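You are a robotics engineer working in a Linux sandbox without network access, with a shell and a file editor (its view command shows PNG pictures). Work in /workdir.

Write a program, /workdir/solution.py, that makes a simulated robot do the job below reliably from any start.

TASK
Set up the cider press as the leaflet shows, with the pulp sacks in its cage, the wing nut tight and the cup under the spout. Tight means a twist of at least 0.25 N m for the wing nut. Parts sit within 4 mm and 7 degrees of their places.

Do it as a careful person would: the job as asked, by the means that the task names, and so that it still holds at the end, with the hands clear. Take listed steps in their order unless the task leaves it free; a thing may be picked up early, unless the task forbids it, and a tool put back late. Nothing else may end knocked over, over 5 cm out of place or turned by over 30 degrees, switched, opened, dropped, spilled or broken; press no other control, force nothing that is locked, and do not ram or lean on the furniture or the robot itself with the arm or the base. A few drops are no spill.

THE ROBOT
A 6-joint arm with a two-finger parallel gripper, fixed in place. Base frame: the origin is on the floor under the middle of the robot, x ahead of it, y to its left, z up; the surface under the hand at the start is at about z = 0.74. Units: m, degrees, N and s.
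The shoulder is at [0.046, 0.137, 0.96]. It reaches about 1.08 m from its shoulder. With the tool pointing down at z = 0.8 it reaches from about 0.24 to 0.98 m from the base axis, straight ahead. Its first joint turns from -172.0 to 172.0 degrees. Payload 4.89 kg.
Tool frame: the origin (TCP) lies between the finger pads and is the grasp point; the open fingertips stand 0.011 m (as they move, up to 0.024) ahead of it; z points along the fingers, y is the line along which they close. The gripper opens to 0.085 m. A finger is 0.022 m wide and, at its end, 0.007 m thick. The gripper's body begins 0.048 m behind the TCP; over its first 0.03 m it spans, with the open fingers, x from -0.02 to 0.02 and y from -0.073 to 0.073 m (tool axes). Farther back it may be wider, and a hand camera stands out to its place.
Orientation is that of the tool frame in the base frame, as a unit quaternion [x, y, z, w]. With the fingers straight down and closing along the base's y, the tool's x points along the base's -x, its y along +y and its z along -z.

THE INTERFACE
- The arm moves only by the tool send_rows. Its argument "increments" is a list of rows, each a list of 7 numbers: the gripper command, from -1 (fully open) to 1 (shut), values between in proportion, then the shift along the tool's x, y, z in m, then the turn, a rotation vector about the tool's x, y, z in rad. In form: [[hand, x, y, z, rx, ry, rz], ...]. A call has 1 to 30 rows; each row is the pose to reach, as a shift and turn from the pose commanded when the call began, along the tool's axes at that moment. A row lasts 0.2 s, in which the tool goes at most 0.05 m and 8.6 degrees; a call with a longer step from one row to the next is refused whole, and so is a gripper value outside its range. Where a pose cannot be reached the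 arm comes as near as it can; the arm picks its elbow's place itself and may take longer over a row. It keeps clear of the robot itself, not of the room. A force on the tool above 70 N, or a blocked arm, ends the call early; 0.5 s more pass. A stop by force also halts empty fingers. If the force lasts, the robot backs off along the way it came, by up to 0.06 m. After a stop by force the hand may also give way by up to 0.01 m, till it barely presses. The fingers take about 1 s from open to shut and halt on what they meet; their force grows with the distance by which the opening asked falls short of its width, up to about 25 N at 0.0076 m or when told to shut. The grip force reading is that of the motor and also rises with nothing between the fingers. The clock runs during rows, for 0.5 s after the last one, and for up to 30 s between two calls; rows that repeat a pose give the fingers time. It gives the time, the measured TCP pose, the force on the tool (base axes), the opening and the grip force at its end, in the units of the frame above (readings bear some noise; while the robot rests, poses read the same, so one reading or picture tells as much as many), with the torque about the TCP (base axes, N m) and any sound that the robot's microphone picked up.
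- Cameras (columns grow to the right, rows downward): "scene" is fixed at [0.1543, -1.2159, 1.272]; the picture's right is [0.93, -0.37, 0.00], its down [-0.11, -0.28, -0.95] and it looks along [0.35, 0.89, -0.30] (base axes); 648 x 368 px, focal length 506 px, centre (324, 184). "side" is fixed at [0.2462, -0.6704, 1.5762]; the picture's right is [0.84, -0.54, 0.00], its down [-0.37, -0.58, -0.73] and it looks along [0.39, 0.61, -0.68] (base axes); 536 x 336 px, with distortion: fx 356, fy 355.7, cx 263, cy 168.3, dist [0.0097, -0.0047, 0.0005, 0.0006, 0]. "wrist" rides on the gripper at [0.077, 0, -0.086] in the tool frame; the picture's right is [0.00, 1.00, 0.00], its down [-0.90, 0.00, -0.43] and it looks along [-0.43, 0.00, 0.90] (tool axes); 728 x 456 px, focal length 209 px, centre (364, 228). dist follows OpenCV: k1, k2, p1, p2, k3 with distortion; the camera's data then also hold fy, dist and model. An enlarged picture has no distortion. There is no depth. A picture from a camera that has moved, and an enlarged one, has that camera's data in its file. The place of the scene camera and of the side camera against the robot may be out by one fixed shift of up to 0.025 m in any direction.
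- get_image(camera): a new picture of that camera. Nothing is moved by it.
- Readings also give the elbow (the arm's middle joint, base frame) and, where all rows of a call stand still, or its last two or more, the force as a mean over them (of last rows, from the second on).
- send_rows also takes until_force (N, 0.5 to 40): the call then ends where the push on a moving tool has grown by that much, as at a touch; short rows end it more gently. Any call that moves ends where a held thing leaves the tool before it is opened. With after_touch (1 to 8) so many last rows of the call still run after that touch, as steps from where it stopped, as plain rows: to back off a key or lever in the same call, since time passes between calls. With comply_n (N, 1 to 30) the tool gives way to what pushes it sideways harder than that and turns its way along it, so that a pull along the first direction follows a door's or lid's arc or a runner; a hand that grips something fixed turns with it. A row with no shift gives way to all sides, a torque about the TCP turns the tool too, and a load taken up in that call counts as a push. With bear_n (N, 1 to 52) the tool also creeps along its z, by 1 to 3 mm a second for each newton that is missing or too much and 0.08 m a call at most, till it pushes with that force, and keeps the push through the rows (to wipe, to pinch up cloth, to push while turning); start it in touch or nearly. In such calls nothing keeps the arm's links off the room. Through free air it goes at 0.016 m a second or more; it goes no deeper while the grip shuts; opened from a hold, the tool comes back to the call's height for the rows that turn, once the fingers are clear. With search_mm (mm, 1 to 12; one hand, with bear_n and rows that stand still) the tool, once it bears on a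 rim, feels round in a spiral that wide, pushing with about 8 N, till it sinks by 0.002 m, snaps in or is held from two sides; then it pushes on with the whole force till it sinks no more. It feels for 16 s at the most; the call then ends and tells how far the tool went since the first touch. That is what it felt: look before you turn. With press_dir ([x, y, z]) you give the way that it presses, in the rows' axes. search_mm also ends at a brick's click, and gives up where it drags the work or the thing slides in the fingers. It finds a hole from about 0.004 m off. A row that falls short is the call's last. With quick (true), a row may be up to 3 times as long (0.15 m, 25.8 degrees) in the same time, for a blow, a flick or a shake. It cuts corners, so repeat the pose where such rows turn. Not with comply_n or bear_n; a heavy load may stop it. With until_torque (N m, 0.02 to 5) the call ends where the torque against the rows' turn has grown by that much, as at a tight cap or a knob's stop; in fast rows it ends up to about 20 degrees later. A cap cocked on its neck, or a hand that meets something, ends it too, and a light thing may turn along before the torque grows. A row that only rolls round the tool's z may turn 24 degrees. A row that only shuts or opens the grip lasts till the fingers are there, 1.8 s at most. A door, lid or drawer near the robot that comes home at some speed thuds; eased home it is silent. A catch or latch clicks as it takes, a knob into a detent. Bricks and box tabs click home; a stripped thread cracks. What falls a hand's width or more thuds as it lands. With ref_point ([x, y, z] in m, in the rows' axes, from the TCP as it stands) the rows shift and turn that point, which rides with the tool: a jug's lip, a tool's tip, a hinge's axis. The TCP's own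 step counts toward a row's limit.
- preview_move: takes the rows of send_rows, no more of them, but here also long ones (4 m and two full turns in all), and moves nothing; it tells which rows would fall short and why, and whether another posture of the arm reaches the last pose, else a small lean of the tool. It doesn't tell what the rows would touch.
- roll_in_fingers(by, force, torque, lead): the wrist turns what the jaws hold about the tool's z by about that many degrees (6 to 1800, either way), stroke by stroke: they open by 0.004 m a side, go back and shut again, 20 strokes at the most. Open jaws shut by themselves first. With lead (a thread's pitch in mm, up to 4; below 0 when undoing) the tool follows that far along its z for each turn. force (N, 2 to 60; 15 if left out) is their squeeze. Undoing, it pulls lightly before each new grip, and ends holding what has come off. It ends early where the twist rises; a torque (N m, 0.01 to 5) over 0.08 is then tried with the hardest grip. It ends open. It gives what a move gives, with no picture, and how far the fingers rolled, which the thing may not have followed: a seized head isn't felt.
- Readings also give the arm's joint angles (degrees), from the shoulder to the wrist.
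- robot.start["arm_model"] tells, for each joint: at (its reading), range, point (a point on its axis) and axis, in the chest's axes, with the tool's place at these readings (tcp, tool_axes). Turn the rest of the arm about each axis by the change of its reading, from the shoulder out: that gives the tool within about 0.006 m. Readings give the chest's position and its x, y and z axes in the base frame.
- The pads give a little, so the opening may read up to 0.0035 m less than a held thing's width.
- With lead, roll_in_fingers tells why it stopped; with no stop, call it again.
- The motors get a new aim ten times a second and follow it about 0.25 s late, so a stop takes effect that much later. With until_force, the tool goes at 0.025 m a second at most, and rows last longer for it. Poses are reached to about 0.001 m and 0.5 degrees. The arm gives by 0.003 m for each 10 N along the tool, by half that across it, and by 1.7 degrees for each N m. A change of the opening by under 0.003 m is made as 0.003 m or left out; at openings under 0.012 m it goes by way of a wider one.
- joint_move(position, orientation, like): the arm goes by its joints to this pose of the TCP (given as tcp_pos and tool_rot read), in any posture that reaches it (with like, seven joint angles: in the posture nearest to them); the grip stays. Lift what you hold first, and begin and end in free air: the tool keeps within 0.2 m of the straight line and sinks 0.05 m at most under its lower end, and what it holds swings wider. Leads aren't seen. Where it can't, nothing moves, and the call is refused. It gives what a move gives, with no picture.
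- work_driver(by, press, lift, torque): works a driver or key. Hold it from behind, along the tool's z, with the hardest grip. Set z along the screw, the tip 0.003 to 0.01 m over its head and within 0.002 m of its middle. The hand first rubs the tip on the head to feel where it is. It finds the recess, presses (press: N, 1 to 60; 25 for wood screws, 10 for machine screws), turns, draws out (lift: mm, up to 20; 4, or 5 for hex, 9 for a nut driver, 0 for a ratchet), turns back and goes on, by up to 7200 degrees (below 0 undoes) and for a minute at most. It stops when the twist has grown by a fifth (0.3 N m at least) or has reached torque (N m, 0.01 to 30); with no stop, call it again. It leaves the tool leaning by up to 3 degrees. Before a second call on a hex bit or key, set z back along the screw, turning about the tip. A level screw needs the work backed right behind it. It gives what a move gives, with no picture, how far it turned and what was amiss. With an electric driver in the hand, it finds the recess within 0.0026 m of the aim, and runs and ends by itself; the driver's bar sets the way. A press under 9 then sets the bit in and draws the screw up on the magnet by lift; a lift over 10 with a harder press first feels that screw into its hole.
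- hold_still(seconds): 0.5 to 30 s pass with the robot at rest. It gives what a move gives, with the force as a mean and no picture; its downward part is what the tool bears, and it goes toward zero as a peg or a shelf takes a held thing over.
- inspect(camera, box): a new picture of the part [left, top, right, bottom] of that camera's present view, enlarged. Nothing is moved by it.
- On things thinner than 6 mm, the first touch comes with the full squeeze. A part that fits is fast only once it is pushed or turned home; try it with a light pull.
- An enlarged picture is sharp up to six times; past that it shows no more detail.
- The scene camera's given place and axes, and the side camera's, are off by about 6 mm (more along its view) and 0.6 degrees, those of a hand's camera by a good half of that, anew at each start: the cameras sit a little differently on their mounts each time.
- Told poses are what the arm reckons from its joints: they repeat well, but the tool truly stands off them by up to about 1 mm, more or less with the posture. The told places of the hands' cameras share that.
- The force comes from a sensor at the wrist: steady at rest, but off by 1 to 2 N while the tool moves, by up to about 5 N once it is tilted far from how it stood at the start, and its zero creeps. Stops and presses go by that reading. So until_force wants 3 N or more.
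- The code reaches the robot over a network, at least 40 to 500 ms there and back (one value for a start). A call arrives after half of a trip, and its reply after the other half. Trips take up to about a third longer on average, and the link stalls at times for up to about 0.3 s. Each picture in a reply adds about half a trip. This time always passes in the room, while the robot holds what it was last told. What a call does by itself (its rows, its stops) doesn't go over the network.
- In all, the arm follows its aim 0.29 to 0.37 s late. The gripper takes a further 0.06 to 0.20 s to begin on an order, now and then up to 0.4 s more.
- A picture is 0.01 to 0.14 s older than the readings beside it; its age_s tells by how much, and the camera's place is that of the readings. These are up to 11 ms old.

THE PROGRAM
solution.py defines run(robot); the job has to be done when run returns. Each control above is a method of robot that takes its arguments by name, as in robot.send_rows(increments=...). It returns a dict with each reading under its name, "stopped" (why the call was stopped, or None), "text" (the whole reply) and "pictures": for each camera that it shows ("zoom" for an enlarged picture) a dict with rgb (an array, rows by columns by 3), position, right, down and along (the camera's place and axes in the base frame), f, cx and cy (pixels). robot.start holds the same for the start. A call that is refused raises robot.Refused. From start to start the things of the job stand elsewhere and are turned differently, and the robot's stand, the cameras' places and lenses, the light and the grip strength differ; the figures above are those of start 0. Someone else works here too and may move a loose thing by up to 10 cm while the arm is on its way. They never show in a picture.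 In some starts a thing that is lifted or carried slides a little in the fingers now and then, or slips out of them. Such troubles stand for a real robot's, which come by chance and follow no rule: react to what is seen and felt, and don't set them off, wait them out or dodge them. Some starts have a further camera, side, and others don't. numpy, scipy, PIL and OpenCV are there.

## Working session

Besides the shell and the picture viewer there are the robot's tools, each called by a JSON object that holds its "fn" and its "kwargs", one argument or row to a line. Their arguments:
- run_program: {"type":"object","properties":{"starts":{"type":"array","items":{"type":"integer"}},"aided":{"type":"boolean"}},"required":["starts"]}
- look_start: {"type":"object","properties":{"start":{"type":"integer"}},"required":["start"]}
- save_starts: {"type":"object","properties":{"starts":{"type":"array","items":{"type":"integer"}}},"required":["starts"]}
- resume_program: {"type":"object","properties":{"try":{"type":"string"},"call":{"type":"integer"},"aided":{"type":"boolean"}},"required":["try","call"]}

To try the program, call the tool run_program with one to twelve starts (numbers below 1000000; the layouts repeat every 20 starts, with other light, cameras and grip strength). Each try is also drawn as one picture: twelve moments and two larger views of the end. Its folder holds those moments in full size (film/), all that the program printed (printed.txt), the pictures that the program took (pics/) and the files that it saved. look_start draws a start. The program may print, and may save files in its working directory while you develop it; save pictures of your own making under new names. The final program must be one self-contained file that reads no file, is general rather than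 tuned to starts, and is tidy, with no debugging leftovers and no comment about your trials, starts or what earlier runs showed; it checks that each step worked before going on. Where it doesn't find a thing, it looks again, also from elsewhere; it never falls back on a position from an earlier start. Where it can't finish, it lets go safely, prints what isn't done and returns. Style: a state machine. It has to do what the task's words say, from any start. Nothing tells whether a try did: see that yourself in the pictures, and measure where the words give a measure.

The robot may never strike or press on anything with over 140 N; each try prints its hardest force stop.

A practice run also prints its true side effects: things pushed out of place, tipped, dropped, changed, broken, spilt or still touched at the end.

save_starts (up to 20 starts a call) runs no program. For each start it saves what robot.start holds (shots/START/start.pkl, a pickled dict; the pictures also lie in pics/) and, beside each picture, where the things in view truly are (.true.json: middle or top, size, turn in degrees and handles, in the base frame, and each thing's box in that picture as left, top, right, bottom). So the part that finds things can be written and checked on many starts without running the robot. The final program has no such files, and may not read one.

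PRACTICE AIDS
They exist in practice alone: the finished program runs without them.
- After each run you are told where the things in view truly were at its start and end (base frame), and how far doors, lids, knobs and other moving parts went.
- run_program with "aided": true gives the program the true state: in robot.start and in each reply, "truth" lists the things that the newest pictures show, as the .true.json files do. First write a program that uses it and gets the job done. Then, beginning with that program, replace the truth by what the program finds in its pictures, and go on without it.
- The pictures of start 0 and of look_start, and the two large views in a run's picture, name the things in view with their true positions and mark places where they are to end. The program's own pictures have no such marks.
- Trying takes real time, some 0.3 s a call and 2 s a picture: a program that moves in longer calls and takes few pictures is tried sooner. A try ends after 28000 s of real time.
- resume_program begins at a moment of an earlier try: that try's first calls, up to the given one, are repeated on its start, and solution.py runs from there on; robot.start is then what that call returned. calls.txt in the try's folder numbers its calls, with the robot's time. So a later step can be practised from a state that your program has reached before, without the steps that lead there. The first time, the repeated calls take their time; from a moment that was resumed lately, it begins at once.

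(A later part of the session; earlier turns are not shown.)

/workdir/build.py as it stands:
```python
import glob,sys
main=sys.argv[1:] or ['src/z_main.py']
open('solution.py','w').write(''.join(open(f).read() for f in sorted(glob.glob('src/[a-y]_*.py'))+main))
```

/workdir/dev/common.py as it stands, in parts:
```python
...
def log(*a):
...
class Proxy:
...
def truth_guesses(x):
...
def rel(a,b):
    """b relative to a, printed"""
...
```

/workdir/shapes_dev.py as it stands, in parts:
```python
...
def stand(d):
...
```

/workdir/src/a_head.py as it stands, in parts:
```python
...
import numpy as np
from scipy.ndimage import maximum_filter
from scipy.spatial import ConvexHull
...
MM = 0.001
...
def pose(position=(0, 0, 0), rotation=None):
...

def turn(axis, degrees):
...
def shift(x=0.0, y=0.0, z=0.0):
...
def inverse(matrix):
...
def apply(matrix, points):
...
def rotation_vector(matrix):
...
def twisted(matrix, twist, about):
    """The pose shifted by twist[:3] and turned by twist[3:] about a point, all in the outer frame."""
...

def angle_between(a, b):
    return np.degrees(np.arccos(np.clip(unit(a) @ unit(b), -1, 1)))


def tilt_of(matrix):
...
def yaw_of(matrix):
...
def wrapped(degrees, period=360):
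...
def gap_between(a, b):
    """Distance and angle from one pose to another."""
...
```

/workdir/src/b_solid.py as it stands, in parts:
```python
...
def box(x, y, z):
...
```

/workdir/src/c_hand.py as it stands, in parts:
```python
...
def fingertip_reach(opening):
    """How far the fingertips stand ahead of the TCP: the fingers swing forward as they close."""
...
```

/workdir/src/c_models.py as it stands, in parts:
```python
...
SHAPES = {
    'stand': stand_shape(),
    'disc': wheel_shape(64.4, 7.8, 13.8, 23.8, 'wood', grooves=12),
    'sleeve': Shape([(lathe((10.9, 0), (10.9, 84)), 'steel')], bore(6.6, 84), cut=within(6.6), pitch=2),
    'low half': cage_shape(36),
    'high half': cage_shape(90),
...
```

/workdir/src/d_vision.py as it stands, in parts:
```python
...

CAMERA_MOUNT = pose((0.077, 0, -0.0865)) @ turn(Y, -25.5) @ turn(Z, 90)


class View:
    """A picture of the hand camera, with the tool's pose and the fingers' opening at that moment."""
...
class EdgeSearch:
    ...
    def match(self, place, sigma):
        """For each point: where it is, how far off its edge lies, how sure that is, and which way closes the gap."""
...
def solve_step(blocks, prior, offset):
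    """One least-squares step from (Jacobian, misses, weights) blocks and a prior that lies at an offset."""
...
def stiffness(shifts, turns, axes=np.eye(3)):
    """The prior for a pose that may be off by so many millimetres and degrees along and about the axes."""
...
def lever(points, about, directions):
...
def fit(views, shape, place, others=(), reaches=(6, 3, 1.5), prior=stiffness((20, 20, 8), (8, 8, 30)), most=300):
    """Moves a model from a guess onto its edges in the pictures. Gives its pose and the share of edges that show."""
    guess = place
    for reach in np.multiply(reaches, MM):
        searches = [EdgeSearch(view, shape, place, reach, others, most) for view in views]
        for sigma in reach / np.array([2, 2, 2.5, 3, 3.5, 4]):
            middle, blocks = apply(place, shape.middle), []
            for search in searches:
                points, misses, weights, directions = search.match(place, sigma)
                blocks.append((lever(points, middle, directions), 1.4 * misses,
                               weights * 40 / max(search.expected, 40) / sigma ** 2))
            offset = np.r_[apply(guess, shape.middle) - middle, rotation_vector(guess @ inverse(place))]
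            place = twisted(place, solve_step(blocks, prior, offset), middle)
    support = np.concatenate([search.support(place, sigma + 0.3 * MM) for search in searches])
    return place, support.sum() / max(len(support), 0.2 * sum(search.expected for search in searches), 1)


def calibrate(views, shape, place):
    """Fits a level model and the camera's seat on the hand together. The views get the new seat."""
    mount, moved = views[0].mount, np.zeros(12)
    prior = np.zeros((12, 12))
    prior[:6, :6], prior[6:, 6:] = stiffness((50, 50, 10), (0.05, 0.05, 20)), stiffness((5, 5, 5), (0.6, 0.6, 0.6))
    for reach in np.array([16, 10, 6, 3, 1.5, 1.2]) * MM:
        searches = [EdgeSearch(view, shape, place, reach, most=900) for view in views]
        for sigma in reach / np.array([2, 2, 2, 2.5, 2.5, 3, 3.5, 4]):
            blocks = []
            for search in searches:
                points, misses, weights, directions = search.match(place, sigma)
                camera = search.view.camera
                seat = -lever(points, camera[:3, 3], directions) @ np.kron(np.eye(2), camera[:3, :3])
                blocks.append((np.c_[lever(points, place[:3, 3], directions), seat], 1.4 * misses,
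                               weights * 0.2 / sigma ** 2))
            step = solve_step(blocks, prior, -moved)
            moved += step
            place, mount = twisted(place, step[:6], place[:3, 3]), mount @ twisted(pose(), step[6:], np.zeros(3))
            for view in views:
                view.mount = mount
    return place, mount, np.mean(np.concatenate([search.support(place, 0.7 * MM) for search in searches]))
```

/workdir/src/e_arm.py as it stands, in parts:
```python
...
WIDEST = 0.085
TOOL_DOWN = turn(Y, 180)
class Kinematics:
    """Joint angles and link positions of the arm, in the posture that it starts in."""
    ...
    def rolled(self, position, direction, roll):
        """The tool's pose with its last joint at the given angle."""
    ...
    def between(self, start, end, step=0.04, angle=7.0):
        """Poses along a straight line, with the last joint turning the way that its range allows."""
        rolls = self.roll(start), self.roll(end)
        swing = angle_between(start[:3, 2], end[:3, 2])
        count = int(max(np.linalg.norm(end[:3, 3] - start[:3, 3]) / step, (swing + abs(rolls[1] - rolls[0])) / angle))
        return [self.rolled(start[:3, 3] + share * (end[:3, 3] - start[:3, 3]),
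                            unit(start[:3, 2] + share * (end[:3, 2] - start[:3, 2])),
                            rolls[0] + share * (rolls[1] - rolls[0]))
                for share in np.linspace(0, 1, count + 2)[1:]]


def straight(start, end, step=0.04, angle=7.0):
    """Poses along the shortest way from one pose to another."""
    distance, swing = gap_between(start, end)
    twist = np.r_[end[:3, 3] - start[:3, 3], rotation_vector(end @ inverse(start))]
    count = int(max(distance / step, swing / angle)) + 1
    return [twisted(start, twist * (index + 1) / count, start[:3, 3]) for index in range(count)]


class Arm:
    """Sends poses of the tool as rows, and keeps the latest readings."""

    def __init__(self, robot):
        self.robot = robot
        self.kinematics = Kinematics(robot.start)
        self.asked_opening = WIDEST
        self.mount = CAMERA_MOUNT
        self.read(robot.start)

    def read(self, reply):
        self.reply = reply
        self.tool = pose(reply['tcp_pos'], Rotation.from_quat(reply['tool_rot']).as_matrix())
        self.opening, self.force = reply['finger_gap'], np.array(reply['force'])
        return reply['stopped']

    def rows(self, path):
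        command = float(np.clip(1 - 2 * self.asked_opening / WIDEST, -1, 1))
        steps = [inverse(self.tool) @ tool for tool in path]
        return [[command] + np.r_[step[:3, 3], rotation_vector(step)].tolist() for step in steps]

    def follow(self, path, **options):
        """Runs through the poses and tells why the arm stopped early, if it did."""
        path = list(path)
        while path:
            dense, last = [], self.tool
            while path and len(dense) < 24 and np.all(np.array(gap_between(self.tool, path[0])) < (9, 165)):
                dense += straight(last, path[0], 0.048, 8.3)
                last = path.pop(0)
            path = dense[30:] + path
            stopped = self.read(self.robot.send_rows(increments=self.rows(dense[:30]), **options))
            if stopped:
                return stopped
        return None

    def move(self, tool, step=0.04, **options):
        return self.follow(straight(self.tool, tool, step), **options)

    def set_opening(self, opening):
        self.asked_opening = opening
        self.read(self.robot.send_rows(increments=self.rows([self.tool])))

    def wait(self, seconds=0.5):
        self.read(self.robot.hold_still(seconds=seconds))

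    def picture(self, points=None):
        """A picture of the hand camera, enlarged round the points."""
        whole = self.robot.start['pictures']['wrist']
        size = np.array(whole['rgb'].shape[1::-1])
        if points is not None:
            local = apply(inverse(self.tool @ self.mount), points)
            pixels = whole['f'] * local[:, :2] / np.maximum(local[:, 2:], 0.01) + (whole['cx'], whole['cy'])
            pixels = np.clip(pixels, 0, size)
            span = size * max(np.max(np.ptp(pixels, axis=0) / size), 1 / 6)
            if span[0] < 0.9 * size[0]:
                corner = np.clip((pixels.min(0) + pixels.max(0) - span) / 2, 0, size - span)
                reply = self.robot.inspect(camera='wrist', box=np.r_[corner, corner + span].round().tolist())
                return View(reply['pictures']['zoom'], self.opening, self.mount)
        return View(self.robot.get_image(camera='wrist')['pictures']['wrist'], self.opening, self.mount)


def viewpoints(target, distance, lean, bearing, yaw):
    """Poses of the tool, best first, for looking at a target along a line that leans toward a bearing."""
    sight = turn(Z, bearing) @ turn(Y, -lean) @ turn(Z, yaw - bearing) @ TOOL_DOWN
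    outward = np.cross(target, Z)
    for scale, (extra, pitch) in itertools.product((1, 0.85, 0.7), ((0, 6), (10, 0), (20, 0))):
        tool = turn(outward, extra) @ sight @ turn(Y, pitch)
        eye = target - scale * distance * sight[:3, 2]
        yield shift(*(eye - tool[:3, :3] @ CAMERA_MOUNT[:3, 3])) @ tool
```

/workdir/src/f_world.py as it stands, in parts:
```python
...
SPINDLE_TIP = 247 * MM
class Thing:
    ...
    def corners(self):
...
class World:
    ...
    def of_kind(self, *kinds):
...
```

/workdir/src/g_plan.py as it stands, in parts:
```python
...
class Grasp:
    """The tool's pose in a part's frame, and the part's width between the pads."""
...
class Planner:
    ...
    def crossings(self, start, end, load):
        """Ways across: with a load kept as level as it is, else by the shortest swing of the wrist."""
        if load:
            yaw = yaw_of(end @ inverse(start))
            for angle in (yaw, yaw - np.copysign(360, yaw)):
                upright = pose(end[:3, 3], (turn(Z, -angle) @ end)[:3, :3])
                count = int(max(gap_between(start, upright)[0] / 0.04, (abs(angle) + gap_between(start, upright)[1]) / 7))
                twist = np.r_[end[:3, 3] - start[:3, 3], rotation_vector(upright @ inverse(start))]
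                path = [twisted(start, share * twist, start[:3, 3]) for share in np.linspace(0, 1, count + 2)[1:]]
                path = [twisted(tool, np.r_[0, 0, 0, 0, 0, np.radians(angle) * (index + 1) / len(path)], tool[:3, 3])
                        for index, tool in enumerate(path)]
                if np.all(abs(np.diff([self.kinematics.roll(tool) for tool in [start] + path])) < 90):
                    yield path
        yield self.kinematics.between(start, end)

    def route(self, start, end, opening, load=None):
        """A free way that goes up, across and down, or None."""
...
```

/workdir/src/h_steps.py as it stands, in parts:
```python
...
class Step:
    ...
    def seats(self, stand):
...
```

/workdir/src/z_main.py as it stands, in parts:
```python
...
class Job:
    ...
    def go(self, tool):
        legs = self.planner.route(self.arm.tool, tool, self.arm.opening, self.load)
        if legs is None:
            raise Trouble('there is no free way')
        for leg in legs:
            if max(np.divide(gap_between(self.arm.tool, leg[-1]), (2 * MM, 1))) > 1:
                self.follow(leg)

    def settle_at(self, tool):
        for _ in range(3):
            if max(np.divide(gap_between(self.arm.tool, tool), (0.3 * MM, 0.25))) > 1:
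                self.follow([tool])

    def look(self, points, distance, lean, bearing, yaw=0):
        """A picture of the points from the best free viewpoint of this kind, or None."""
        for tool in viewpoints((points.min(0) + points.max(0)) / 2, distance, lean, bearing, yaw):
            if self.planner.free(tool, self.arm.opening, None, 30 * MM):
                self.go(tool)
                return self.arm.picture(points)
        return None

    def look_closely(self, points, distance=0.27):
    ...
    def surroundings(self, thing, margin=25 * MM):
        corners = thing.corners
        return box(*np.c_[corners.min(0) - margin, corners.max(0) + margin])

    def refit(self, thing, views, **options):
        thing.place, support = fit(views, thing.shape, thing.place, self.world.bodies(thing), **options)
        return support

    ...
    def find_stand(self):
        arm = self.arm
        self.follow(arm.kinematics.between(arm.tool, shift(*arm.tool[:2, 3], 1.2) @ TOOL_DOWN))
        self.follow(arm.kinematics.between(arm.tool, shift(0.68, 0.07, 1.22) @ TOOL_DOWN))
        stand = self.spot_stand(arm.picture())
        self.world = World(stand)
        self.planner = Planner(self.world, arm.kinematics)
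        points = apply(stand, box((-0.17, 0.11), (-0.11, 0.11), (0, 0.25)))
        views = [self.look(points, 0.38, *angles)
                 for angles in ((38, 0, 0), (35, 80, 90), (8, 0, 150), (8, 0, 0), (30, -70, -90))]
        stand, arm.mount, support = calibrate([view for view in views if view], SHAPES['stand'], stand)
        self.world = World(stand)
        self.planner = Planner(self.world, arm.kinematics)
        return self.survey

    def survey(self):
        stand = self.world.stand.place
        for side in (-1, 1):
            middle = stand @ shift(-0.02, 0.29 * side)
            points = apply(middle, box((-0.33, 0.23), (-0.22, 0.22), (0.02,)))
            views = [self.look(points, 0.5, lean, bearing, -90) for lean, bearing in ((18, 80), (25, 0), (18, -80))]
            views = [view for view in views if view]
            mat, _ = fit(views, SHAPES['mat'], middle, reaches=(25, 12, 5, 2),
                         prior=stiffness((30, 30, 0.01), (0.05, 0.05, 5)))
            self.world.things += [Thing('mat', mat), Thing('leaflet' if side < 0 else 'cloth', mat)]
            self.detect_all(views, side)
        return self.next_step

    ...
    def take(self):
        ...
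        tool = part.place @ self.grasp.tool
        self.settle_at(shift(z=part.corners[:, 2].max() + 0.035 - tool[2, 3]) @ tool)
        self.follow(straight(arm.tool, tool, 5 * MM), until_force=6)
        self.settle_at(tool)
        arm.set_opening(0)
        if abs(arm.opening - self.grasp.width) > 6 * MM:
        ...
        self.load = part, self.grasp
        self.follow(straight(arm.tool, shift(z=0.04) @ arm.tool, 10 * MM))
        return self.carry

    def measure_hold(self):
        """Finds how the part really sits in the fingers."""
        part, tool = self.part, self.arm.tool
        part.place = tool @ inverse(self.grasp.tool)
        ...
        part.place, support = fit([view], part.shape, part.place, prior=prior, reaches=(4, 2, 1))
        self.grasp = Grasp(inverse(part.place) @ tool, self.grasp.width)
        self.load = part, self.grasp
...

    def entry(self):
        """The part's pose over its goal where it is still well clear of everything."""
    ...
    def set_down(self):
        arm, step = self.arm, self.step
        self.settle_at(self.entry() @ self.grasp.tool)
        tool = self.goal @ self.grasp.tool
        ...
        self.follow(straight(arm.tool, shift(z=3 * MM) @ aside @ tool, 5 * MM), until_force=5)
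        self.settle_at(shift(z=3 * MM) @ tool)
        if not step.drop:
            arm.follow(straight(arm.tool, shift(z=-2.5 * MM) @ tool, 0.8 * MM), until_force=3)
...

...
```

View /workdir/v/a.png

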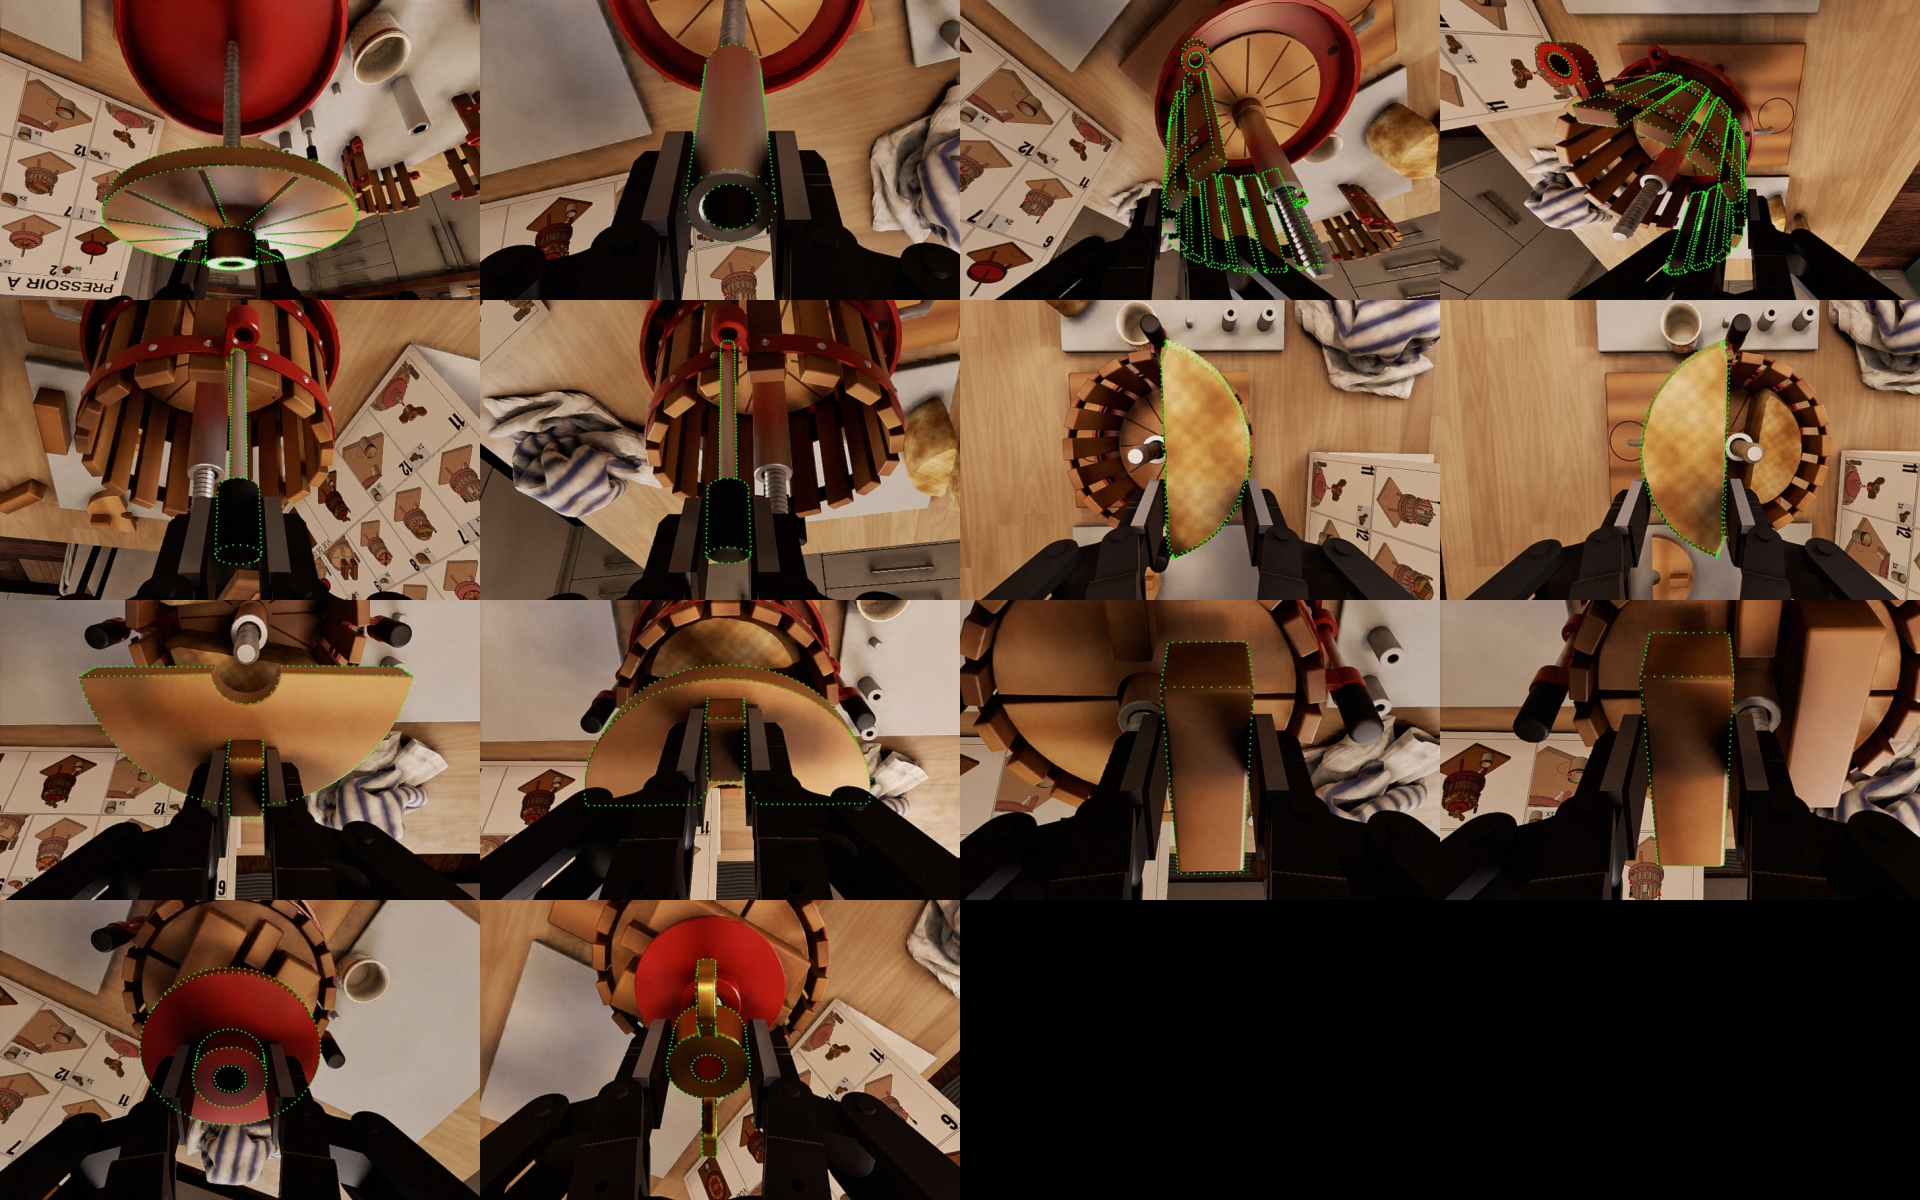

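```bash
cd /workdir && python3 - <<'EOF'
s=open('src/e_arm.py').read()
a=s.index('class Arm:'); b=s.index('def viewpoints')
s=s[:a]+'''class Arm:
    """Sends poses of the tool as rows. It keeps the latest readings and the pose last commanded, its aim."""

    def __init__(self, robot):
        self.robot = robot
        self.kinematics = Kinematics(robot.start)
        self.asked_opening = WIDEST
        self.mount = CAMERA_MOUNT
        self.read(robot.start)

    def read(self, reply, aim=None):
        self.tool = pose(reply['tcp_pos'], Rotation.from_quat(reply['tool_rot']).as_matrix())
        self.opening, self.force = reply['finger_gap'], np.array(reply['force'])
        self.torque = np.array(reply['wrist_torque'])
        if aim is None or reply['stopped'] or max(np.divide(gap_between(aim, self.tool), (3 * MM, 1.5))) > 1:
            self.aim = self.tool
        else:
            self.aim = twisted(aim, 0.3 * twist_between(aim, self.tool), aim[:3, 3])
        return reply['stopped']

    def rows(self, path):
        command = float(np.clip(1 - 2 * self.asked_opening / WIDEST, -1, 1))
        steps = [inverse(self.aim) @ tool for tool in path]
        return [[command] + np.r_[step[:3, 3], rotation_vector(step)].tolist() for step in steps]

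    def send(self, path, **options):
        return self.read(self.robot.send_rows(increments=self.rows(path), **options), path[-1])

    def follow(self, path, **options):
        """Runs through the poses and tells why the arm stopped early, if it did."""
        while path:
            first = straight(self.aim, path[0], 0.048, 8.3)
            path = first + path[1:]
            count = next((index for index, tool in enumerate(path) if gap_between(self.aim, tool)[1] > 165), 30)
            count = min(count, 30)
            if stopped := self.send(path[:count], **options):
                return stopped
            path = path[count:]
        return None

    def set_opening(self, opening):
        self.asked_opening = opening
        self.send([self.aim])

    def wait(self, seconds=0.5):
        self.read(self.robot.hold_still(seconds=seconds), self.aim)

    def picture(self, points=None):
        """A picture of the hand camera, enlarged round the points."""
        whole = self.robot.start['pictures']['wrist']
        size = np.array(whole['rgb'].shape[1::-1])
        if points is not None:
            local = apply(inverse(self.tool @ self.mount), points)
            pixels = whole['f'] * local[:, :2] / np.maximum(local[:, 2:], 0.01) + (whole['cx'], whole['cy'])
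            pixels = np.clip(pixels, 0, size)
            span = size * max(np.max(np.ptp(pixels, axis=0) / size), 1 / 6)
            if span[0] < 0.9 * size[0]:
                corner = np.clip((pixels.min(0) + pixels.max(0) - span) / 2, 0, size - span)
                reply = self.robot.inspect(camera='wrist', box=np.r_[corner, corner + span].round().tolist())
                return View(reply['pictures']['zoom'], self.opening, self.mount)
        return View(self.robot.get_image(camera='wrist')['pictures']['wrist'], self.opening, self.mount)


'''+s[b:]
s=s.replace('''    twist = np.r_[end[:3, 3] - start[:3, 3], rotation_vector(end @ inverse(start))]
    count = int(max(distance / step, swing / angle)) + 1
    return [twisted(start, twist * (index + 1) / count, start[:3, 3]) for index in range(count)]''','''    count = int(max(distance / step, swing / angle)) + 1
    return [twisted(start, twist_between(start, end) * (index + 1) / count, start[:3, 3]) for index in range(count)]''')
s=s.replace('''        count = int(max(np.linalg.norm(end[:3, 3] - start[:3, 3]) / step, (swing + abs(rolls[1] - rolls[0])) / angle))
''','''        count = int(max(gap_between(start, end)[0] / step, (swing + abs(rolls[1] - rolls[0])) / angle))
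''')
s=s.replace('''            first = straight(self.aim, path[0], 0.048, 8.3)
            path = first + path[1:]
''','''            path = [tool for a, b in zip([self.aim] + path, path) for tool in straight(a, b, 0.048, 8.3)]
''')
open('src/e_arm.py','w').write(s)
s=open('src/a_head.py').read()
s=s.replace('''def angle_between(a, b):''','''def twist_between(a, b):
    return np.r_[b[:3, 3] - a[:3, 3], rotation_vector(b @ inverse(a))]


def angle_between(a, b):''')
open('src/a_head.py','w').write(s)
s=open('src/g_plan.py').read()
s=s.replace("twist = np.r_[end[:3, 3] - start[:3, 3], rotation_vector(upright @ inverse(start))]","twist = twist_between(start, upright)")
open('src/g_plan.py','w').write(s)
s=open('src/d_vision.py').read()
s=s.replace('''    guess = place
    for reach in np.multiply(reaches, MM):''','''    guess, prior = place, block_diag(prior, SIZE_DOUBT ** -2)
    for reach in np.multiply(reaches, MM):''')
s=s.replace('''                blocks.append((lever(points, middle, directions), 1.4 * misses,
                               weights * 40 / max(search.expected, 40) / sigma ** 2))
            offset = np.r_[apply(guess, shape.middle) - middle, rotation_vector(guess @ inverse(place))]
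            place = twisted(place, solve_step(blocks, prior, offset), middle)''','''                growth = np.sum(directions * (points - middle), 1)
                blocks.append((np.c_[lever(points, middle, directions), growth], 1.4 * misses,
                               weights * 40 / max(search.expected, 40) / sigma ** 2))
            offset = np.r_[apply(guess, shape.middle) - middle, rotation_vector(guess @ inverse(place)), 0]
            place = twisted(place, solve_step(blocks, prior, offset)[:6], middle)''')
s=s.replace("@ turn(Z, 90)\n","@ turn(Z, 90)\nSIZE_DOUBT = 0.012\n",1)
s=s.replace('''def calibrate(views, shape, place):
    """Fits a level model and the camera's seat on the hand together. The views get the new seat."""
    mount, moved = views[0].mount, np.zeros(12)
''','''def calibrate(views, trusts, shape, place):
    """Fits a level model and the camera's seat on the hand together. The views get the new seat."""
    mount, moved = CAMERA_MOUNT, np.zeros(12)
    for view in views:
        view.mount = mount
''')
s=s.replace('''            for search in searches:
                points, misses, weights, directions = search.match(place, sigma)
                camera''','''            for search, trust in zip(searches, trusts):
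                points, misses, weights, directions = search.match(place, sigma)
                camera''').replace("weights * 0.2 / sigma ** 2","weights * trust / sigma ** 2")
open('src/d_vision.py','w').write(s)
s=open('src/a_head.py').read()
s=s.replace("from scipy.ndimage","from scipy.linalg import block_diag\nfrom scipy.ndimage")
open('src/a_head.py','w').write(s)
s=open('src/h_steps.py').read()
for a,b in (('91.7','90'),('115.5','114'),('113.2','112'),('99.5','98'),('169.5','168'),('183.7','182'),('209.5','208'),('231.3','230'),('15.3','15')): s=s.replace(', '+a+')',', '+b+')')
open('src/h_steps.py','w').write(s)
s=open('src/z_main.py').read()
a=s.index('    def settle_at'); b=s.index('    def look(')
s=s[:a]+s[b:]
s=s.replace("self.settle_at(shift(z=part.corners[:, 2].max() + 0.035 - tool[2, 3]) @ tool)","self.follow([shift(z=part.corners[:, 2].max() + 0.03 - tool[2, 3]) @ tool])")
s=s.replace("        self.settle_at(tool)\n","")
s=s.replace("self.settle_at(self.entry() @ self.grasp.tool)","self.follow([self.entry() @ self.grasp.tool])")
s=s.replace("        self.settle_at(shift(z=3 * MM) @ tool)\n","        if step.aside:\n            self.follow(straight(arm.aim, shift(z=3 * MM) @ tool, 4 * MM), until_force=5)\n")
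s=s.replace("straight(arm.tool,","straight(arm.aim,").replace("@ arm.tool, 10 * MM)","@ arm.aim, 10 * MM)").replace("route(self.arm.tool,","route(self.arm.aim,")
s=s.replace('''        corners = thing.corners
        return box(*np.c_[corners.min(0) - margin, corners.max(0) + margin])
''','''        return np.vstack([thing.corners + offset for offset in margin * np.vstack([np.eye(3), -np.eye(3)])])
''')
s=s.replace('''        views = [self.look(points, 0.38, *angles)
                 for angles in ((38, 0, 0), (35, 80, 90), (8, 0, 150), (8, 0, 0), (30, -70, -90))]
        stand, arm.mount, support = calibrate([view for view in views if view], SHAPES['stand'], stand)
''','''        views = [self.look(points, 0.35, *angles) for angles in ((35, 80, 90), (38, 0, 0), (30, -70, -90))]
        views = [view for view in views if view]
        trusts = [0.05] * len(views)
        stand, arm.mount, support = calibrate(views, trusts, SHAPES['stand'], stand)
        for roll in (-135, -45, 45, 135):
            self.go(arm.kinematics.rolled(apply(stand, (0, 0, SPINDLE_TIP + 0.04)), -Z, roll))
            views.append(arm.picture(points))
            trusts.append(0.4)
        stand, arm.mount, support = calibrate(views, trusts, SHAPES['stand'], stand)
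''')
a=s.index("        part, tool = self.part, self.arm.tool"); b=s.index("        self.grasp = Grasp(inverse")
s=s[:a]+'''        part = self.part
        part.place = self.arm.tool @ inverse(self.grasp.tool)
        view = self.arm.picture(self.surroundings(part, 10 * MM))
        tool = view.tool
        expected = tool @ inverse(self.grasp.tool)
        part.place, support = fit([view], part.shape, expected, reaches=(8, 4, 2, 1),
                                  prior=stiffness((10, 0.7, 10), (2, 10, 4), tool[:3, :3]))
        if np.linalg.norm(part.middle - apply(expected, part.shape.middle)) < 4 * MM:
            part.place, support = fit([view], part.shape, expected, reaches=(4, 2, 1),
                                      prior=stiffness((0.8, 0.5, 0.8), (2, 1.5, 3), tool[:3, :3]))
'''+s[b:]
open('src/z_main.py','w').write(s)
s=open('dev/aided.py').read()
s=s.replace("    def refit(self","""    def survey(self):
        st=[x for x in self.robot.truth if 'stand' in x['name']][0]
        log('  mount',rel(CAMERA_MOUNT,self.arm.mount),'stand vs truth',(apply(self.world.stand.place,(-.0325,0,0))-(*st['centre'][:2],.74))/MM)
        return super().survey()
    def refit(self""")
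open('dev/aided.py','w').write(s)
EOF
cat > dev/sackdrop.py <<'EOF'
class Exp(Dev):
    def next_step(self):
        arm=self.arm; W=self.world
        sack=self.part=min(W.of_kind('sack'),key=lambda t:tilt_of(t.place)); self.step=self.steps[6]
        spot=shift(.47,.05,W.table)@turn(Z,0)@shift(-.038)
        def truth():
            arm.picture(self.surroundings(sack))
            return min([x for x in self.robot.last if 'sack' in x['name']],key=lambda x:np.linalg.norm(x['centre']-sack.middle))
        first=True
        for name,y,floor,h,op,pre in TRIALS:
            self.views=self.look_closely(self.surroundings(sack)); self.refit(sack,self.views)
            w=43.8*MM
            g=Grasp(shift(37.6*MM,y*MM,(floor+6)*MM)@turn(Z,90 if y<0 else -90)@TOOL_DOWN@shift(z=6*MM-fingertip_reach(w)),w)
            if first:
                spot=spot if abs(wrapped(yaw_of(sack.place)))<90 else spot@shift(.076)@turn(Z,180)
            self.grasp=g; arm.asked_opening=.06
            tool=sack.place@g.tool
            self.go(shift(z=.06)@tool); self.follow(straight(arm.aim,tool,.01)); arm.set_opening(0)
            self.load=sack,g
            goal=shift(z=h*MM)@spot
            self.go(goal@g.tool); self.measure_hold()
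            c=apply(goal,sack.shape.middle)
            self.follow([twisted(goal,np.r_[0,0,0,goal[:3,0]*np.radians(pre)],c)@self.grasp.tool])
            a=truth()
            arm.set_opening(op*MM); self.load=None
            self.follow(straight(arm.aim,shift(z=.05)@arm.aim))
            sack.place=spot
            b=truth()
            d=spot[:3,:3].T@(np.array(b['centre'])-a['centre'])/MM
            log('TRIAL',name,y,floor,h,op,pre,'->',d,b['yaw']-a['yaw'],b['tilt'])
            sack.place=shift(*(np.array(b['centre'])-sack.middle))@spot
            first=False
        return None
TRIALS=[('base',-23,53,40,50,0)]*3+[('wide',-23,53,40,70,0)]*3+[('y19',-19,53,48,50,0)]*3+[('low',-23,58,33,50,0)]*3+[('pre',-23,53,40,50,6)]*2+[('pre',-23,53,40,50,-6)]*2+[('mid',-10,53,40,50,0)]*2
def run(robot):
    job=Exp(Proxy(robot))
    try: job.run()
    except Exception:
        log(traceback.format_exc()); print(traceback.format_exc()[-300:])
EOF
python3 build.py src/z_main.py dev/common.py dev/aided.py dev/sackdrop.py && python3 -c "import solution"
```

```text
(no output)
```

{"fn": "run_program", "kwargs": {
  "starts": [1,15],
  "aided": true
}}

```text
start 1: the program ran to its end; ended at 134 s after 72 calls; force stops 0; side effects: none; picture: runs/011_start1/film.png
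truly, at the start (base frame, m): cider press stand middle [0.75, 0.145, 0.863], turned -90.0 degrees; drain disc middle [0.855, -0.06, 0.764], turned -90.0 degrees; spindle sleeve middle [0.749, 0.381, 0.794], turned 107.0 degrees; low eyed cage half middle [0.869, 0.49, 0.802], turned -90.0 degrees; high eyed cage half middle [0.73, 0.549, 0.802], turned 64.0 degrees; cage pin middle [0.9, 0.308, 0.798], turned -90.0 degrees; apple pulp sack middle [0.567, 0.45, 0.775], turned 75.0 degrees; half moon plank middle [0.714, -0.062, 0.767], turned -90.0 degrees; pressing block middle [0.634, -0.062, 0.765], turned 0.0 degrees; cage pin middle [0.85, 0.308, 0.798], turned -90.0 degrees; apple pulp sack middle [0.647, 0.373, 0.787], turned -90.0 degrees; half moon plank middle [0.69, -0.283, 0.767], turned 103.0 degrees; pressing block middle [0.557, -0.279, 0.753], turned 137.0 degrees; thrust plate middle [0.886, -0.282, 0.763], turned 180.0 degrees; cider cup middle [0.733, 0.293, 0.776], turned -47.0 degrees; wing nut middle [0.79, -0.23, 0.768], turned -90.0 degrees
truly, at the end (base frame, m): cider press stand middle [0.75, 0.145, 0.863], turned -90.0 degrees; drain disc middle [0.855, -0.06, 0.764], turned -90.0 degrees; spindle sleeve middle [0.749, 0.381, 0.794], turned 107.0 degrees; low eyed cage half middle [0.869, 0.49, 0.802], turned -90.0 degrees; high eyed cage half middle [0.73, 0.549, 0.802], turned 64.0 degrees; cage pin middle [0.9, 0.308, 0.798], turned -90.0 degrees; apple pulp sack middle [0.567, 0.45, 0.775], turned 75.0 degrees; half moon plank middle [0.714, -0.062, 0.767], turned -90.0 degrees; pressing block middle [0.634, -0.062, 0.765], turned 0.0 degrees; cage pin middle [0.85, 0.308, 0.798], turned -90.0 degrees; apple pulp sack middle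 [0.466, -0.031, 0.775], turned -90.0 degrees; half moon plank middle [0.69, -0.283, 0.767], turned 103.0 degrees; pressing block middle [0.557, -0.279, 0.753], turned 137.0 degrees; thrust plate middle [0.886, -0.282, 0.763], turned 180.0 degrees; cider cup middle [0.733, 0.293, 0.776], turned -47.0 degrees; wing nut middle [0.79, -0.23, 0.768], turned -90.0 degrees
e 984, in go
    self.follow(leg)
    ~~~~~~~~~~~^^^^^
  File "solution.py", line 976, in follow
    raise Trouble(f'the arm was stopped: {stopped or "out of reach"}')
<run_path>.Trouble: the arm was stopped: stopped in row 3: the held thing left the tool; the commanded pose is now the measured one

start 15: the program ran to its end; ended at 572 s after 335 calls; force stops 0; side effects: none; picture: runs/011_start15/film.png
truly, at the start (base frame, m): cider press stand middle [0.7, 0.145, 0.863], turned -90.0 degrees; drain disc middle [0.805, -0.06, 0.764], turned -90.0 degrees; spindle sleeve middle [0.774, 0.364, 0.794], turned -79.0 degrees; low eyed cage half middle [0.81, 0.505, 0.802], turned -88.0 degrees; high eyed cage half middle [0.693, 0.501, 0.802], turned -88.0 degrees; cage pin middle [0.847, 0.324, 0.798], turned -88.0 degrees; apple pulp sack middle [0.567, 0.567, 0.787], turned -164.0 degrees; half moon plank middle [0.664, -0.062, 0.767], turned -90.0 degrees; pressing block middle [0.584, -0.062, 0.765], turned 0.0 degrees; cage pin middle [0.797, 0.323, 0.798], turned -88.0 degrees; apple pulp sack middle [0.577, 0.356, 0.787], turned 116.0 degrees; half moon plank middle [0.664, -0.228, 0.767], turned -90.0 degrees; pressing block middle [0.568, -0.172, 0.765], turned 65.0 degrees; thrust plate middle [0.838, -0.239, 0.763], turned 5.0 degrees; cider cup middle [0.694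, 0.308, 0.776], turned 18.0 degrees; wing nut middle [0.74, -0.23, 0.768], turned -90.0 degrees
truly, at the end (base frame, m): cider press stand middle [0.7, 0.145, 0.863], turned -90.0 degrees; drain disc middle [0.805, -0.06, 0.764], turned -90.0 degrees; spindle sleeve middle [0.774, 0.364, 0.794], turned -79.0 degrees; low eyed cage half middle [0.81, 0.505, 0.802], turned -88.0 degrees; high eyed cage half middle [0.693, 0.501, 0.802], turned -88.0 degrees; cage pin middle [0.847, 0.324, 0.798], turned -88.0 degrees; apple pulp sack middle [0.567, 0.567, 0.787], turned -164.0 degrees; half moon plank middle [0.664, -0.062, 0.767], turned -90.0 degrees; pressing block middle [0.584, -0.062, 0.765], turned 0.0 degrees; cage pin middle [0.797, 0.323, 0.798], turned -88.0 degrees; apple pulp sack middle [0.466, 0.054, 0.775], turned 96.0 degrees; half moon plank middle [0.664, -0.228, 0.767], turned -90.0 degrees; pressing block middle [0.568, -0.172, 0.765], turned 65.0 degrees; thrust plate middle [0.838, -0.239, 0.763], turned 5.0 degrees; cider cup middle [0.694, 0.308, 0.776], turned 18.0 degrees; wing nut middle [0.74, -0.23, 0.768], turned -90.0 degrees
```

```bash
cd /workdir && grep -hE "TRIAL|mount" runs/011_start*/log.txt | cut -c1-150; grep -h "hold " runs/011_start1/log.txt | grep -v '#' | head -4
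```

```text
  mount [ 3.6  2.8 -0.9] [0.1 0.2 0.3] stand vs truth [0.7 1.1 0.8]
TRIAL base -23 53 40 50 0 -> [  2.  -6. -40.] -1.0 0
TRIAL base -23 53 40 50 0 -> [ -7. -17. -40.] -3.0 0
  mount [-0.9 -1.5  6.8] [-0.2  0.2 -0.5] stand vs truth [ 0.6 -0.8 -0.1]
TRIAL base -23 53 40 50 0 -> [  0.  -7. -40.] 0.0 0
TRIAL base -23 53 40 50 0 -> [  1.  -7. -40.] -2.0 0
TRIAL base -23 53 40 50 0 -> [  0.  -8. -40.] -1.0 0
TRIAL wide -23 53 40 70 0 -> [  2.  -6. -39.] 1.0 0
TRIAL wide -23 53 40 70 0 -> [  0.  -7. -40.] 0.0 0
TRIAL wide -23 53 40 70 0 -> [  1.  -8. -40.] -2.0 0
TRIAL y19 -19 53 48 50 0 -> [  6.  -6. -48.] 6.0 0
TRIAL y19 -19 53 48 50 0 -> [0. 0. 0.] 0.0 0
TRIAL y19 -19 53 48 50 0 -> [  9.  -7. -47.] 10.0 0
TRIAL low -23 58 33 50 0 -> [  0.  -4. -33.] 1.0 0
TRIAL low -23 58 33 50 0 -> [  1.  -5. -31.] 1.0 0
TRIAL low -23 58 33 50 0 -> [ -4. -11. -32.] -1.0 0
TRIAL pre -23 53 40 50 6 -> [  1.  -6. -39.] 4.0 0
TRIAL pre -23 53 40 50 6 -> [  0.  -4. -40.] 1.0 0
TRIAL pre -23 53 40 50 -6 -> [ -5. -29. -40.] 9.0 0
TRIAL pre -23 53 40 50 -6 -> [ -6. -18. -40.] 12.0 0
TRIAL mid -10 53 40 50 0 -> [  9.  -4. -40.] 7.0 0
TRIAL mid -10 53 40 50 0 -> [  3.  -3. -40.] 6.0 0
  hold sup 0.67 shift(tool) [ 0.7 -0.2  0.3] turn [-1.  -1.6  0.2] | vs truth [1.1 0.7 1.3] tilt 2.1/1
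  hold sup 0.68 shift(tool) [ 1.  -0.2  0.6] turn [-1.  -1.3 -0.1] | vs truth [1.5 0.6 0.6] tilt 1.7/1
```

```bash
cd /workdir && tail -32 runs/011_start1/log.txt | head -20| cut -c1-200; grep -B12 "48 50 0 -> \[0. 0" runs/011_start15/log.txt | cut -c1-200
```

```text
  #55 t107 send4  p[469.5  22.6 951.5] F[-0.2  0.5 -3.1] T[-0.13, -0.04, 0.01] gap43.5 g32  
  #56 t108 send1  p[469.3  26.7 950.6] F[ 0.3  0.1 -3. ] T[-0.08, 0.02, 0.02] gap43.5 g31  
  #57 t110 send3  p[469.5  26.8 856.1] F[ 0.3  0.1 -2.4] T[-0.06, 0.01, 0.03] gap43.5 g31  
  hold sup 0.68 shift(tool) [ 1.  -0.2  0.6] turn [-1.  -1.3 -0.1] | vs truth [1.5 0.6 0.6] tilt 1.7/1
  #59 t111 send1  p[469.1  28.5 856.6] F[-0.2  0.2 -2.4] T[-0.07, -0.03, 0.02] gap43.5 g30  
  #61 t113 send1  p[469.1  28.5 856.9] F[-0.2  0.2  0.2] T[-0.01, -0.03, 0.03] gap49.9 g0  mean force: [-0.09, 0.19, -0.71]
  #62 t114 send2  p[469.1  28.4 906.9] F[-0.6  0.4 -0.3] T[-0.06, -0.09, 0.01] gap49.9 g0  
TRIAL base -23 53 40 50 0 -> [ -7. -17. -40.] -3.0 0
  #64 t118 send13  p[499.  -34.9 947.7] F[-0.4  0.7 -1.2] T[-0.01, -0.09, -0.02] gap49.9 g0  
  #66 t122 send13  p[499.4 100.1 947.5] F[-0.5  0.2 -0.6] T[-0.09, -0.05, 0.05] gap49.9 g0  
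  fit sack sup 0.61 moved [ 2.3  3.8 -0.5] [ 0.4 -0.8 -3.5] tilt 0.9 | vs truth [ 1.7  1.2 -0. ] yaw -0.5 tilt 0
  #68 t127 send20  p[462.5  10.  897.3] F[0.2 1.1 0.1] T[-0.14, 0.02, 0.01] gap60.2 g0  
  #69 t128 send1  p[462.4  10.2 874.6] F[-0.1  0.8 -0.2] T[-0.1, -0.03, 0.02] gap60.2 g0  
  #70 t130 send6  p[462.5  10.2 815.6] F[0.8 1.5 4.2] T[-0.15, -0.07, 0.02] gap63.7 g1  
  #71 t132 send1  p[463.4   9.7 817.3] F[2.6 2.3 7.2] T[-0.15, -0.12, 0.1] gap55.0 g20  mean force: [1.9, 1.85, 6.06]
  #72 t134 send4  p[462.2  10.6 890.7] F[-0.6  0.5 -0.6] T[-0.05, -0.08, 0.01] gap4.8 g1 stopped in row 3: the held thing left the tool; the commanded pose is now the measured one stopped in row 3: th
Traceback (most recent call last):
  File "solution.py", line 1261, in run
    try: job.run()
         ~~~~~~~^^
TRIAL y19 -19 53 48 50 0 -> [0. 0. 0.] 0.0 0
```

```bash
cd /workdir
cat > dev/sackdrop.py <<'EOF'
class Exp(Dev):
    def next_step(self):
        if sum(t.step is not None for t in self.world.things)<2: return super().next_step()
        arm=self.arm; W=self.world
        sack=self.part=min(W.of_kind('sack'),key=lambda t:tilt_of(t.place)); self.step=self.steps[6]
        spot=self.steps[7].seats(W.stand.place)[0]
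        def truth():
            arm.picture(self.surroundings(sack,.08))
            return min([x for x in self.robot.last if 'sack' in x['name']],key=lambda x:np.linalg.norm(x['centre']-sack.middle))
        for y,floor,h,pre in TRIALS:
          try:
            w=43.8*MM
            g=Grasp(shift(37.6*MM,y*MM,(floor+6)*MM)@turn(Z,90 if y<0 else -90)@TOOL_DOWN@shift(z=6*MM-fingertip_reach(w)),w)
            self.grasp=g; arm.asked_opening=.056
            for k in range(3):
                tool=sack.place@g.tool
                if gap_between(arm.aim,shift(z=.05)@tool)[0]<.04: self.follow([shift(z=.05)@tool])
                else: self.go(shift(z=.05)@tool)
                x=truth()
                if x['tilt']>20: log('TRIAL fell'); return None
                P=truth_guesses(x)[1][0]; d=gap_between(P,sack.place); sack.place=P
                if d[0]<.003 and d[1]<3: break
            tool=sack.place@g.tool
            self.follow(straight(arm.aim,tool,.01)); arm.set_opening(0)
            self.load=sack,g
            goal=shift(z=h*MM)@spot
            if gap_between(arm.aim,goal@g.tool)[0]<.09: self.follow([shift(z=.03)@arm.aim,goal@g.tool])
            else: self.go(goal@g.tool)
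            self.measure_hold()
            c=apply(goal,sack.shape.middle)
            self.follow([twisted(goal,np.r_[0,0,0,goal[:3,0]*np.radians(pre)],c)@self.grasp.tool])
            a=truth()
            arm.set_opening(.050); self.load=None
            self.follow([shift(z=.03)@arm.aim])
            sack.place=spot
            b=truth()
            d=spot[:3,:3].T@(np.array(b['centre'])-a['centre'])/MM
            log('TRIAL',y,floor,h,pre,'->',*d.round().astype(int),int(b['yaw']-a['yaw']),b['tilt'])
            sack.place=truth_guesses(b)[1][0]
          except Trouble as e:
            log('TRIAL trouble',e); self.load=None; arm.set_opening(.06); self.follow([shift(z=.08)@arm.aim])
        return None
TRIALS=[(-23,53,41,0),(-23,53,41,5),(-23,53,41,10),(-23,53,41,15),(-23,59,35,0),(-23,59,35,5),(-23,59,35,10),(-23,59,35,15),(-19,59,41,5),(-19,59,41,10)]*5
def run(robot):
    job=Exp(Proxy(robot))
    try: job.run()
    except Exception:
        log(traceback.format_exc()); print(traceback.format_exc()[-300:])
EOF
python3 build.py src/z_main.py dev/common.py dev/aided.py dev/sackdrop.py && python3 -c "import solution"
```

```text
(no output)
```

{"fn": "run_program", "kwargs": {
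  "starts": [7,15],
  "aided": true
}}

```text
start 7: the program ran to its end; ended at 699 s after 606 calls; force stops 5, the hardest at 88 N; side effects: none; picture: runs/012_start7/film.png
truly, at the start (base frame, m): cider press stand middle [0.65, 0.045, 0.863], turned -90.0 degrees; drain disc middle [0.755, -0.16, 0.764], turned -90.0 degrees; spindle sleeve middle [0.787, 0.26, 0.794], turned -102.0 degrees; low eyed cage half middle [0.769, 0.39, 0.802], turned -90.0 degrees; high eyed cage half middle [0.652, 0.39, 0.802], turned -90.0 degrees; cage pin middle [0.799, 0.208, 0.798], turned -90.0 degrees; apple pulp sack middle [0.437, 0.39, 0.775], turned -11.0 degrees; half moon plank middle [0.614, -0.162, 0.767], turned -90.0 degrees; pressing block middle [0.534, -0.162, 0.765], turned 0.0 degrees; cage pin middle [0.749, 0.208, 0.798], turned -90.0 degrees; apple pulp sack middle [0.484, 0.218, 0.783], turned -160.0 degrees; half moon plank middle [0.61, -0.379, 0.767], turned 83.0 degrees; pressing block middle [0.453, -0.25, 0.753], turned 107.0 degrees; thrust plate middle [0.78, -0.33, 0.763], turned -90.0 degrees; cider cup middle [0.625, 0.21, 0.776], turned -90.0 degrees; wing nut middle [0.69, -0.33, 0.768], turned -90.0 degrees
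truly, at the end (base frame, m): cider press stand middle [0.65, 0.045, 0.863], turned -90.0 degrees; drain disc middle [0.681, 0.045, 0.842], turned -93.0 degrees; spindle sleeve middle [0.683, 0.044, 0.896], turned -124.0 degrees; low eyed cage half middle [0.769, 0.39, 0.802], turned -90.0 degrees; high eyed cage half middle [0.652, 0.39, 0.802], turned -90.0 degrees; cage pin middle [0.799, 0.208, 0.798], turned -90.0 degrees; apple pulp sack middle [0.646, 0.028, 0.873], turned 107.0 degrees; half moon plank middle [0.614, -0.162, 0.767], turned -90.0 degrees; pressing block middle [0.534, -0.162, 0.765], turned 0.0 degrees; cage pin middle [0.749, 0.208, 0.798], turned -90.0 degrees; apple pulp sack middle [0.484, 0.218, 0.783], turned -160.0 degrees; half moon plank middle [0.61, -0.379, 0.767], turned 83.0 degrees; pressing block middle [0.453, -0.25, 0.753], turned 107.0 degrees; thrust plate middle [0.78, -0.33, 0.763], turned -90.0 degrees; cider cup middle [0.625, 0.21, 0.776], turned -90.0 degrees; wing nut middle [0.69, -0.33, 0.768], turned -90.0 degrees

start 15: the program ran to its end; ended at 288 s after 181 calls; force stops 0; side effects: none; picture: runs/012_start15/film.png
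truly, at the start (base frame, m): cider press stand middle [0.7, 0.145, 0.863], turned -90.0 degrees; drain disc middle [0.805, -0.06, 0.764], turned -90.0 degrees; spindle sleeve middle [0.774, 0.364, 0.794], turned -79.0 degrees; low eyed cage half middle [0.81, 0.505, 0.802], turned -88.0 degrees; high eyed cage half middle [0.693, 0.501, 0.802], turned -88.0 degrees; cage pin middle [0.847, 0.324, 0.798], turned -88.0 degrees; apple pulp sack middle [0.567, 0.567, 0.787], turned -164.0 degrees; half moon plank middle [0.664, -0.062, 0.767], turned -90.0 degrees; pressing block middle [0.584, -0.062, 0.765], turned 0.0 degrees; cage pin middle [0.797, 0.323, 0.798], turned -88.0 degrees; apple pulp sack middle [0.577, 0.356, 0.787], turned 116.0 degrees; half moon plank middle [0.664, -0.228, 0.767], turned -90.0 degrees; pressing block middle [0.568, -0.172, 0.765], turned 65.0 degrees; thrust plate middle [0.838, -0.239, 0.763], turned 5.0 degrees; cider cup middle [0.694, 0.308, 0.776], turned 18.0 degrees; wing nut middle [0.74, -0.23, 0.768], turned -90.0 degrees
truly, at the end (base frame, m): cider press stand middle [0.702, 0.146, 0.863], turned -91.0 degrees; drain disc middle [0.733, 0.145, 0.842], turned -93.0 degrees; spindle sleeve middle [0.734, 0.145, 0.896], turned -99.0 degrees; low eyed cage half middle [0.81, 0.505, 0.802], turned -88.0 degrees; high eyed cage half middle [0.693, 0.501, 0.802], turned -88.0 degrees; cage pin middle [0.847, 0.324, 0.798], turned -88.0 degrees; apple pulp sack middle [0.694, 0.16, 0.873], turned 78.0 degrees; half moon plank middle [0.664, -0.062, 0.767], turned -90.0 degrees; pressing block middle [0.584, -0.062, 0.765], turned 0.0 degrees; cage pin middle [0.797, 0.323, 0.798], turned -88.0 degrees; apple pulp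 sack middle [0.577, 0.356, 0.787], turned 116.0 degrees; half moon plank middle [0.664, -0.228, 0.767], turned -90.0 degrees; pressing block middle [0.568, -0.172, 0.765], turned 65.0 degrees; thrust plate middle [0.838, -0.239, 0.763], turned 5.0 degrees; cider cup middle [0.694, 0.308, 0.776], turned 18.0 degrees; wing nut middle [0.74, -0.23, 0.768], turned -90.0 degrees
follow([shift(z=.08)@arm.aim])
                                                                  ~~~~~~~~~~~^^^^^^^^^^^^^^^^^^^^^^^^
  File "solution.py", line 976, in follow
    raise Trouble(f'the arm was stopped: {stopped or "out of reach"}')
<run_path>.Trouble: the arm was stopped: out of reach
```

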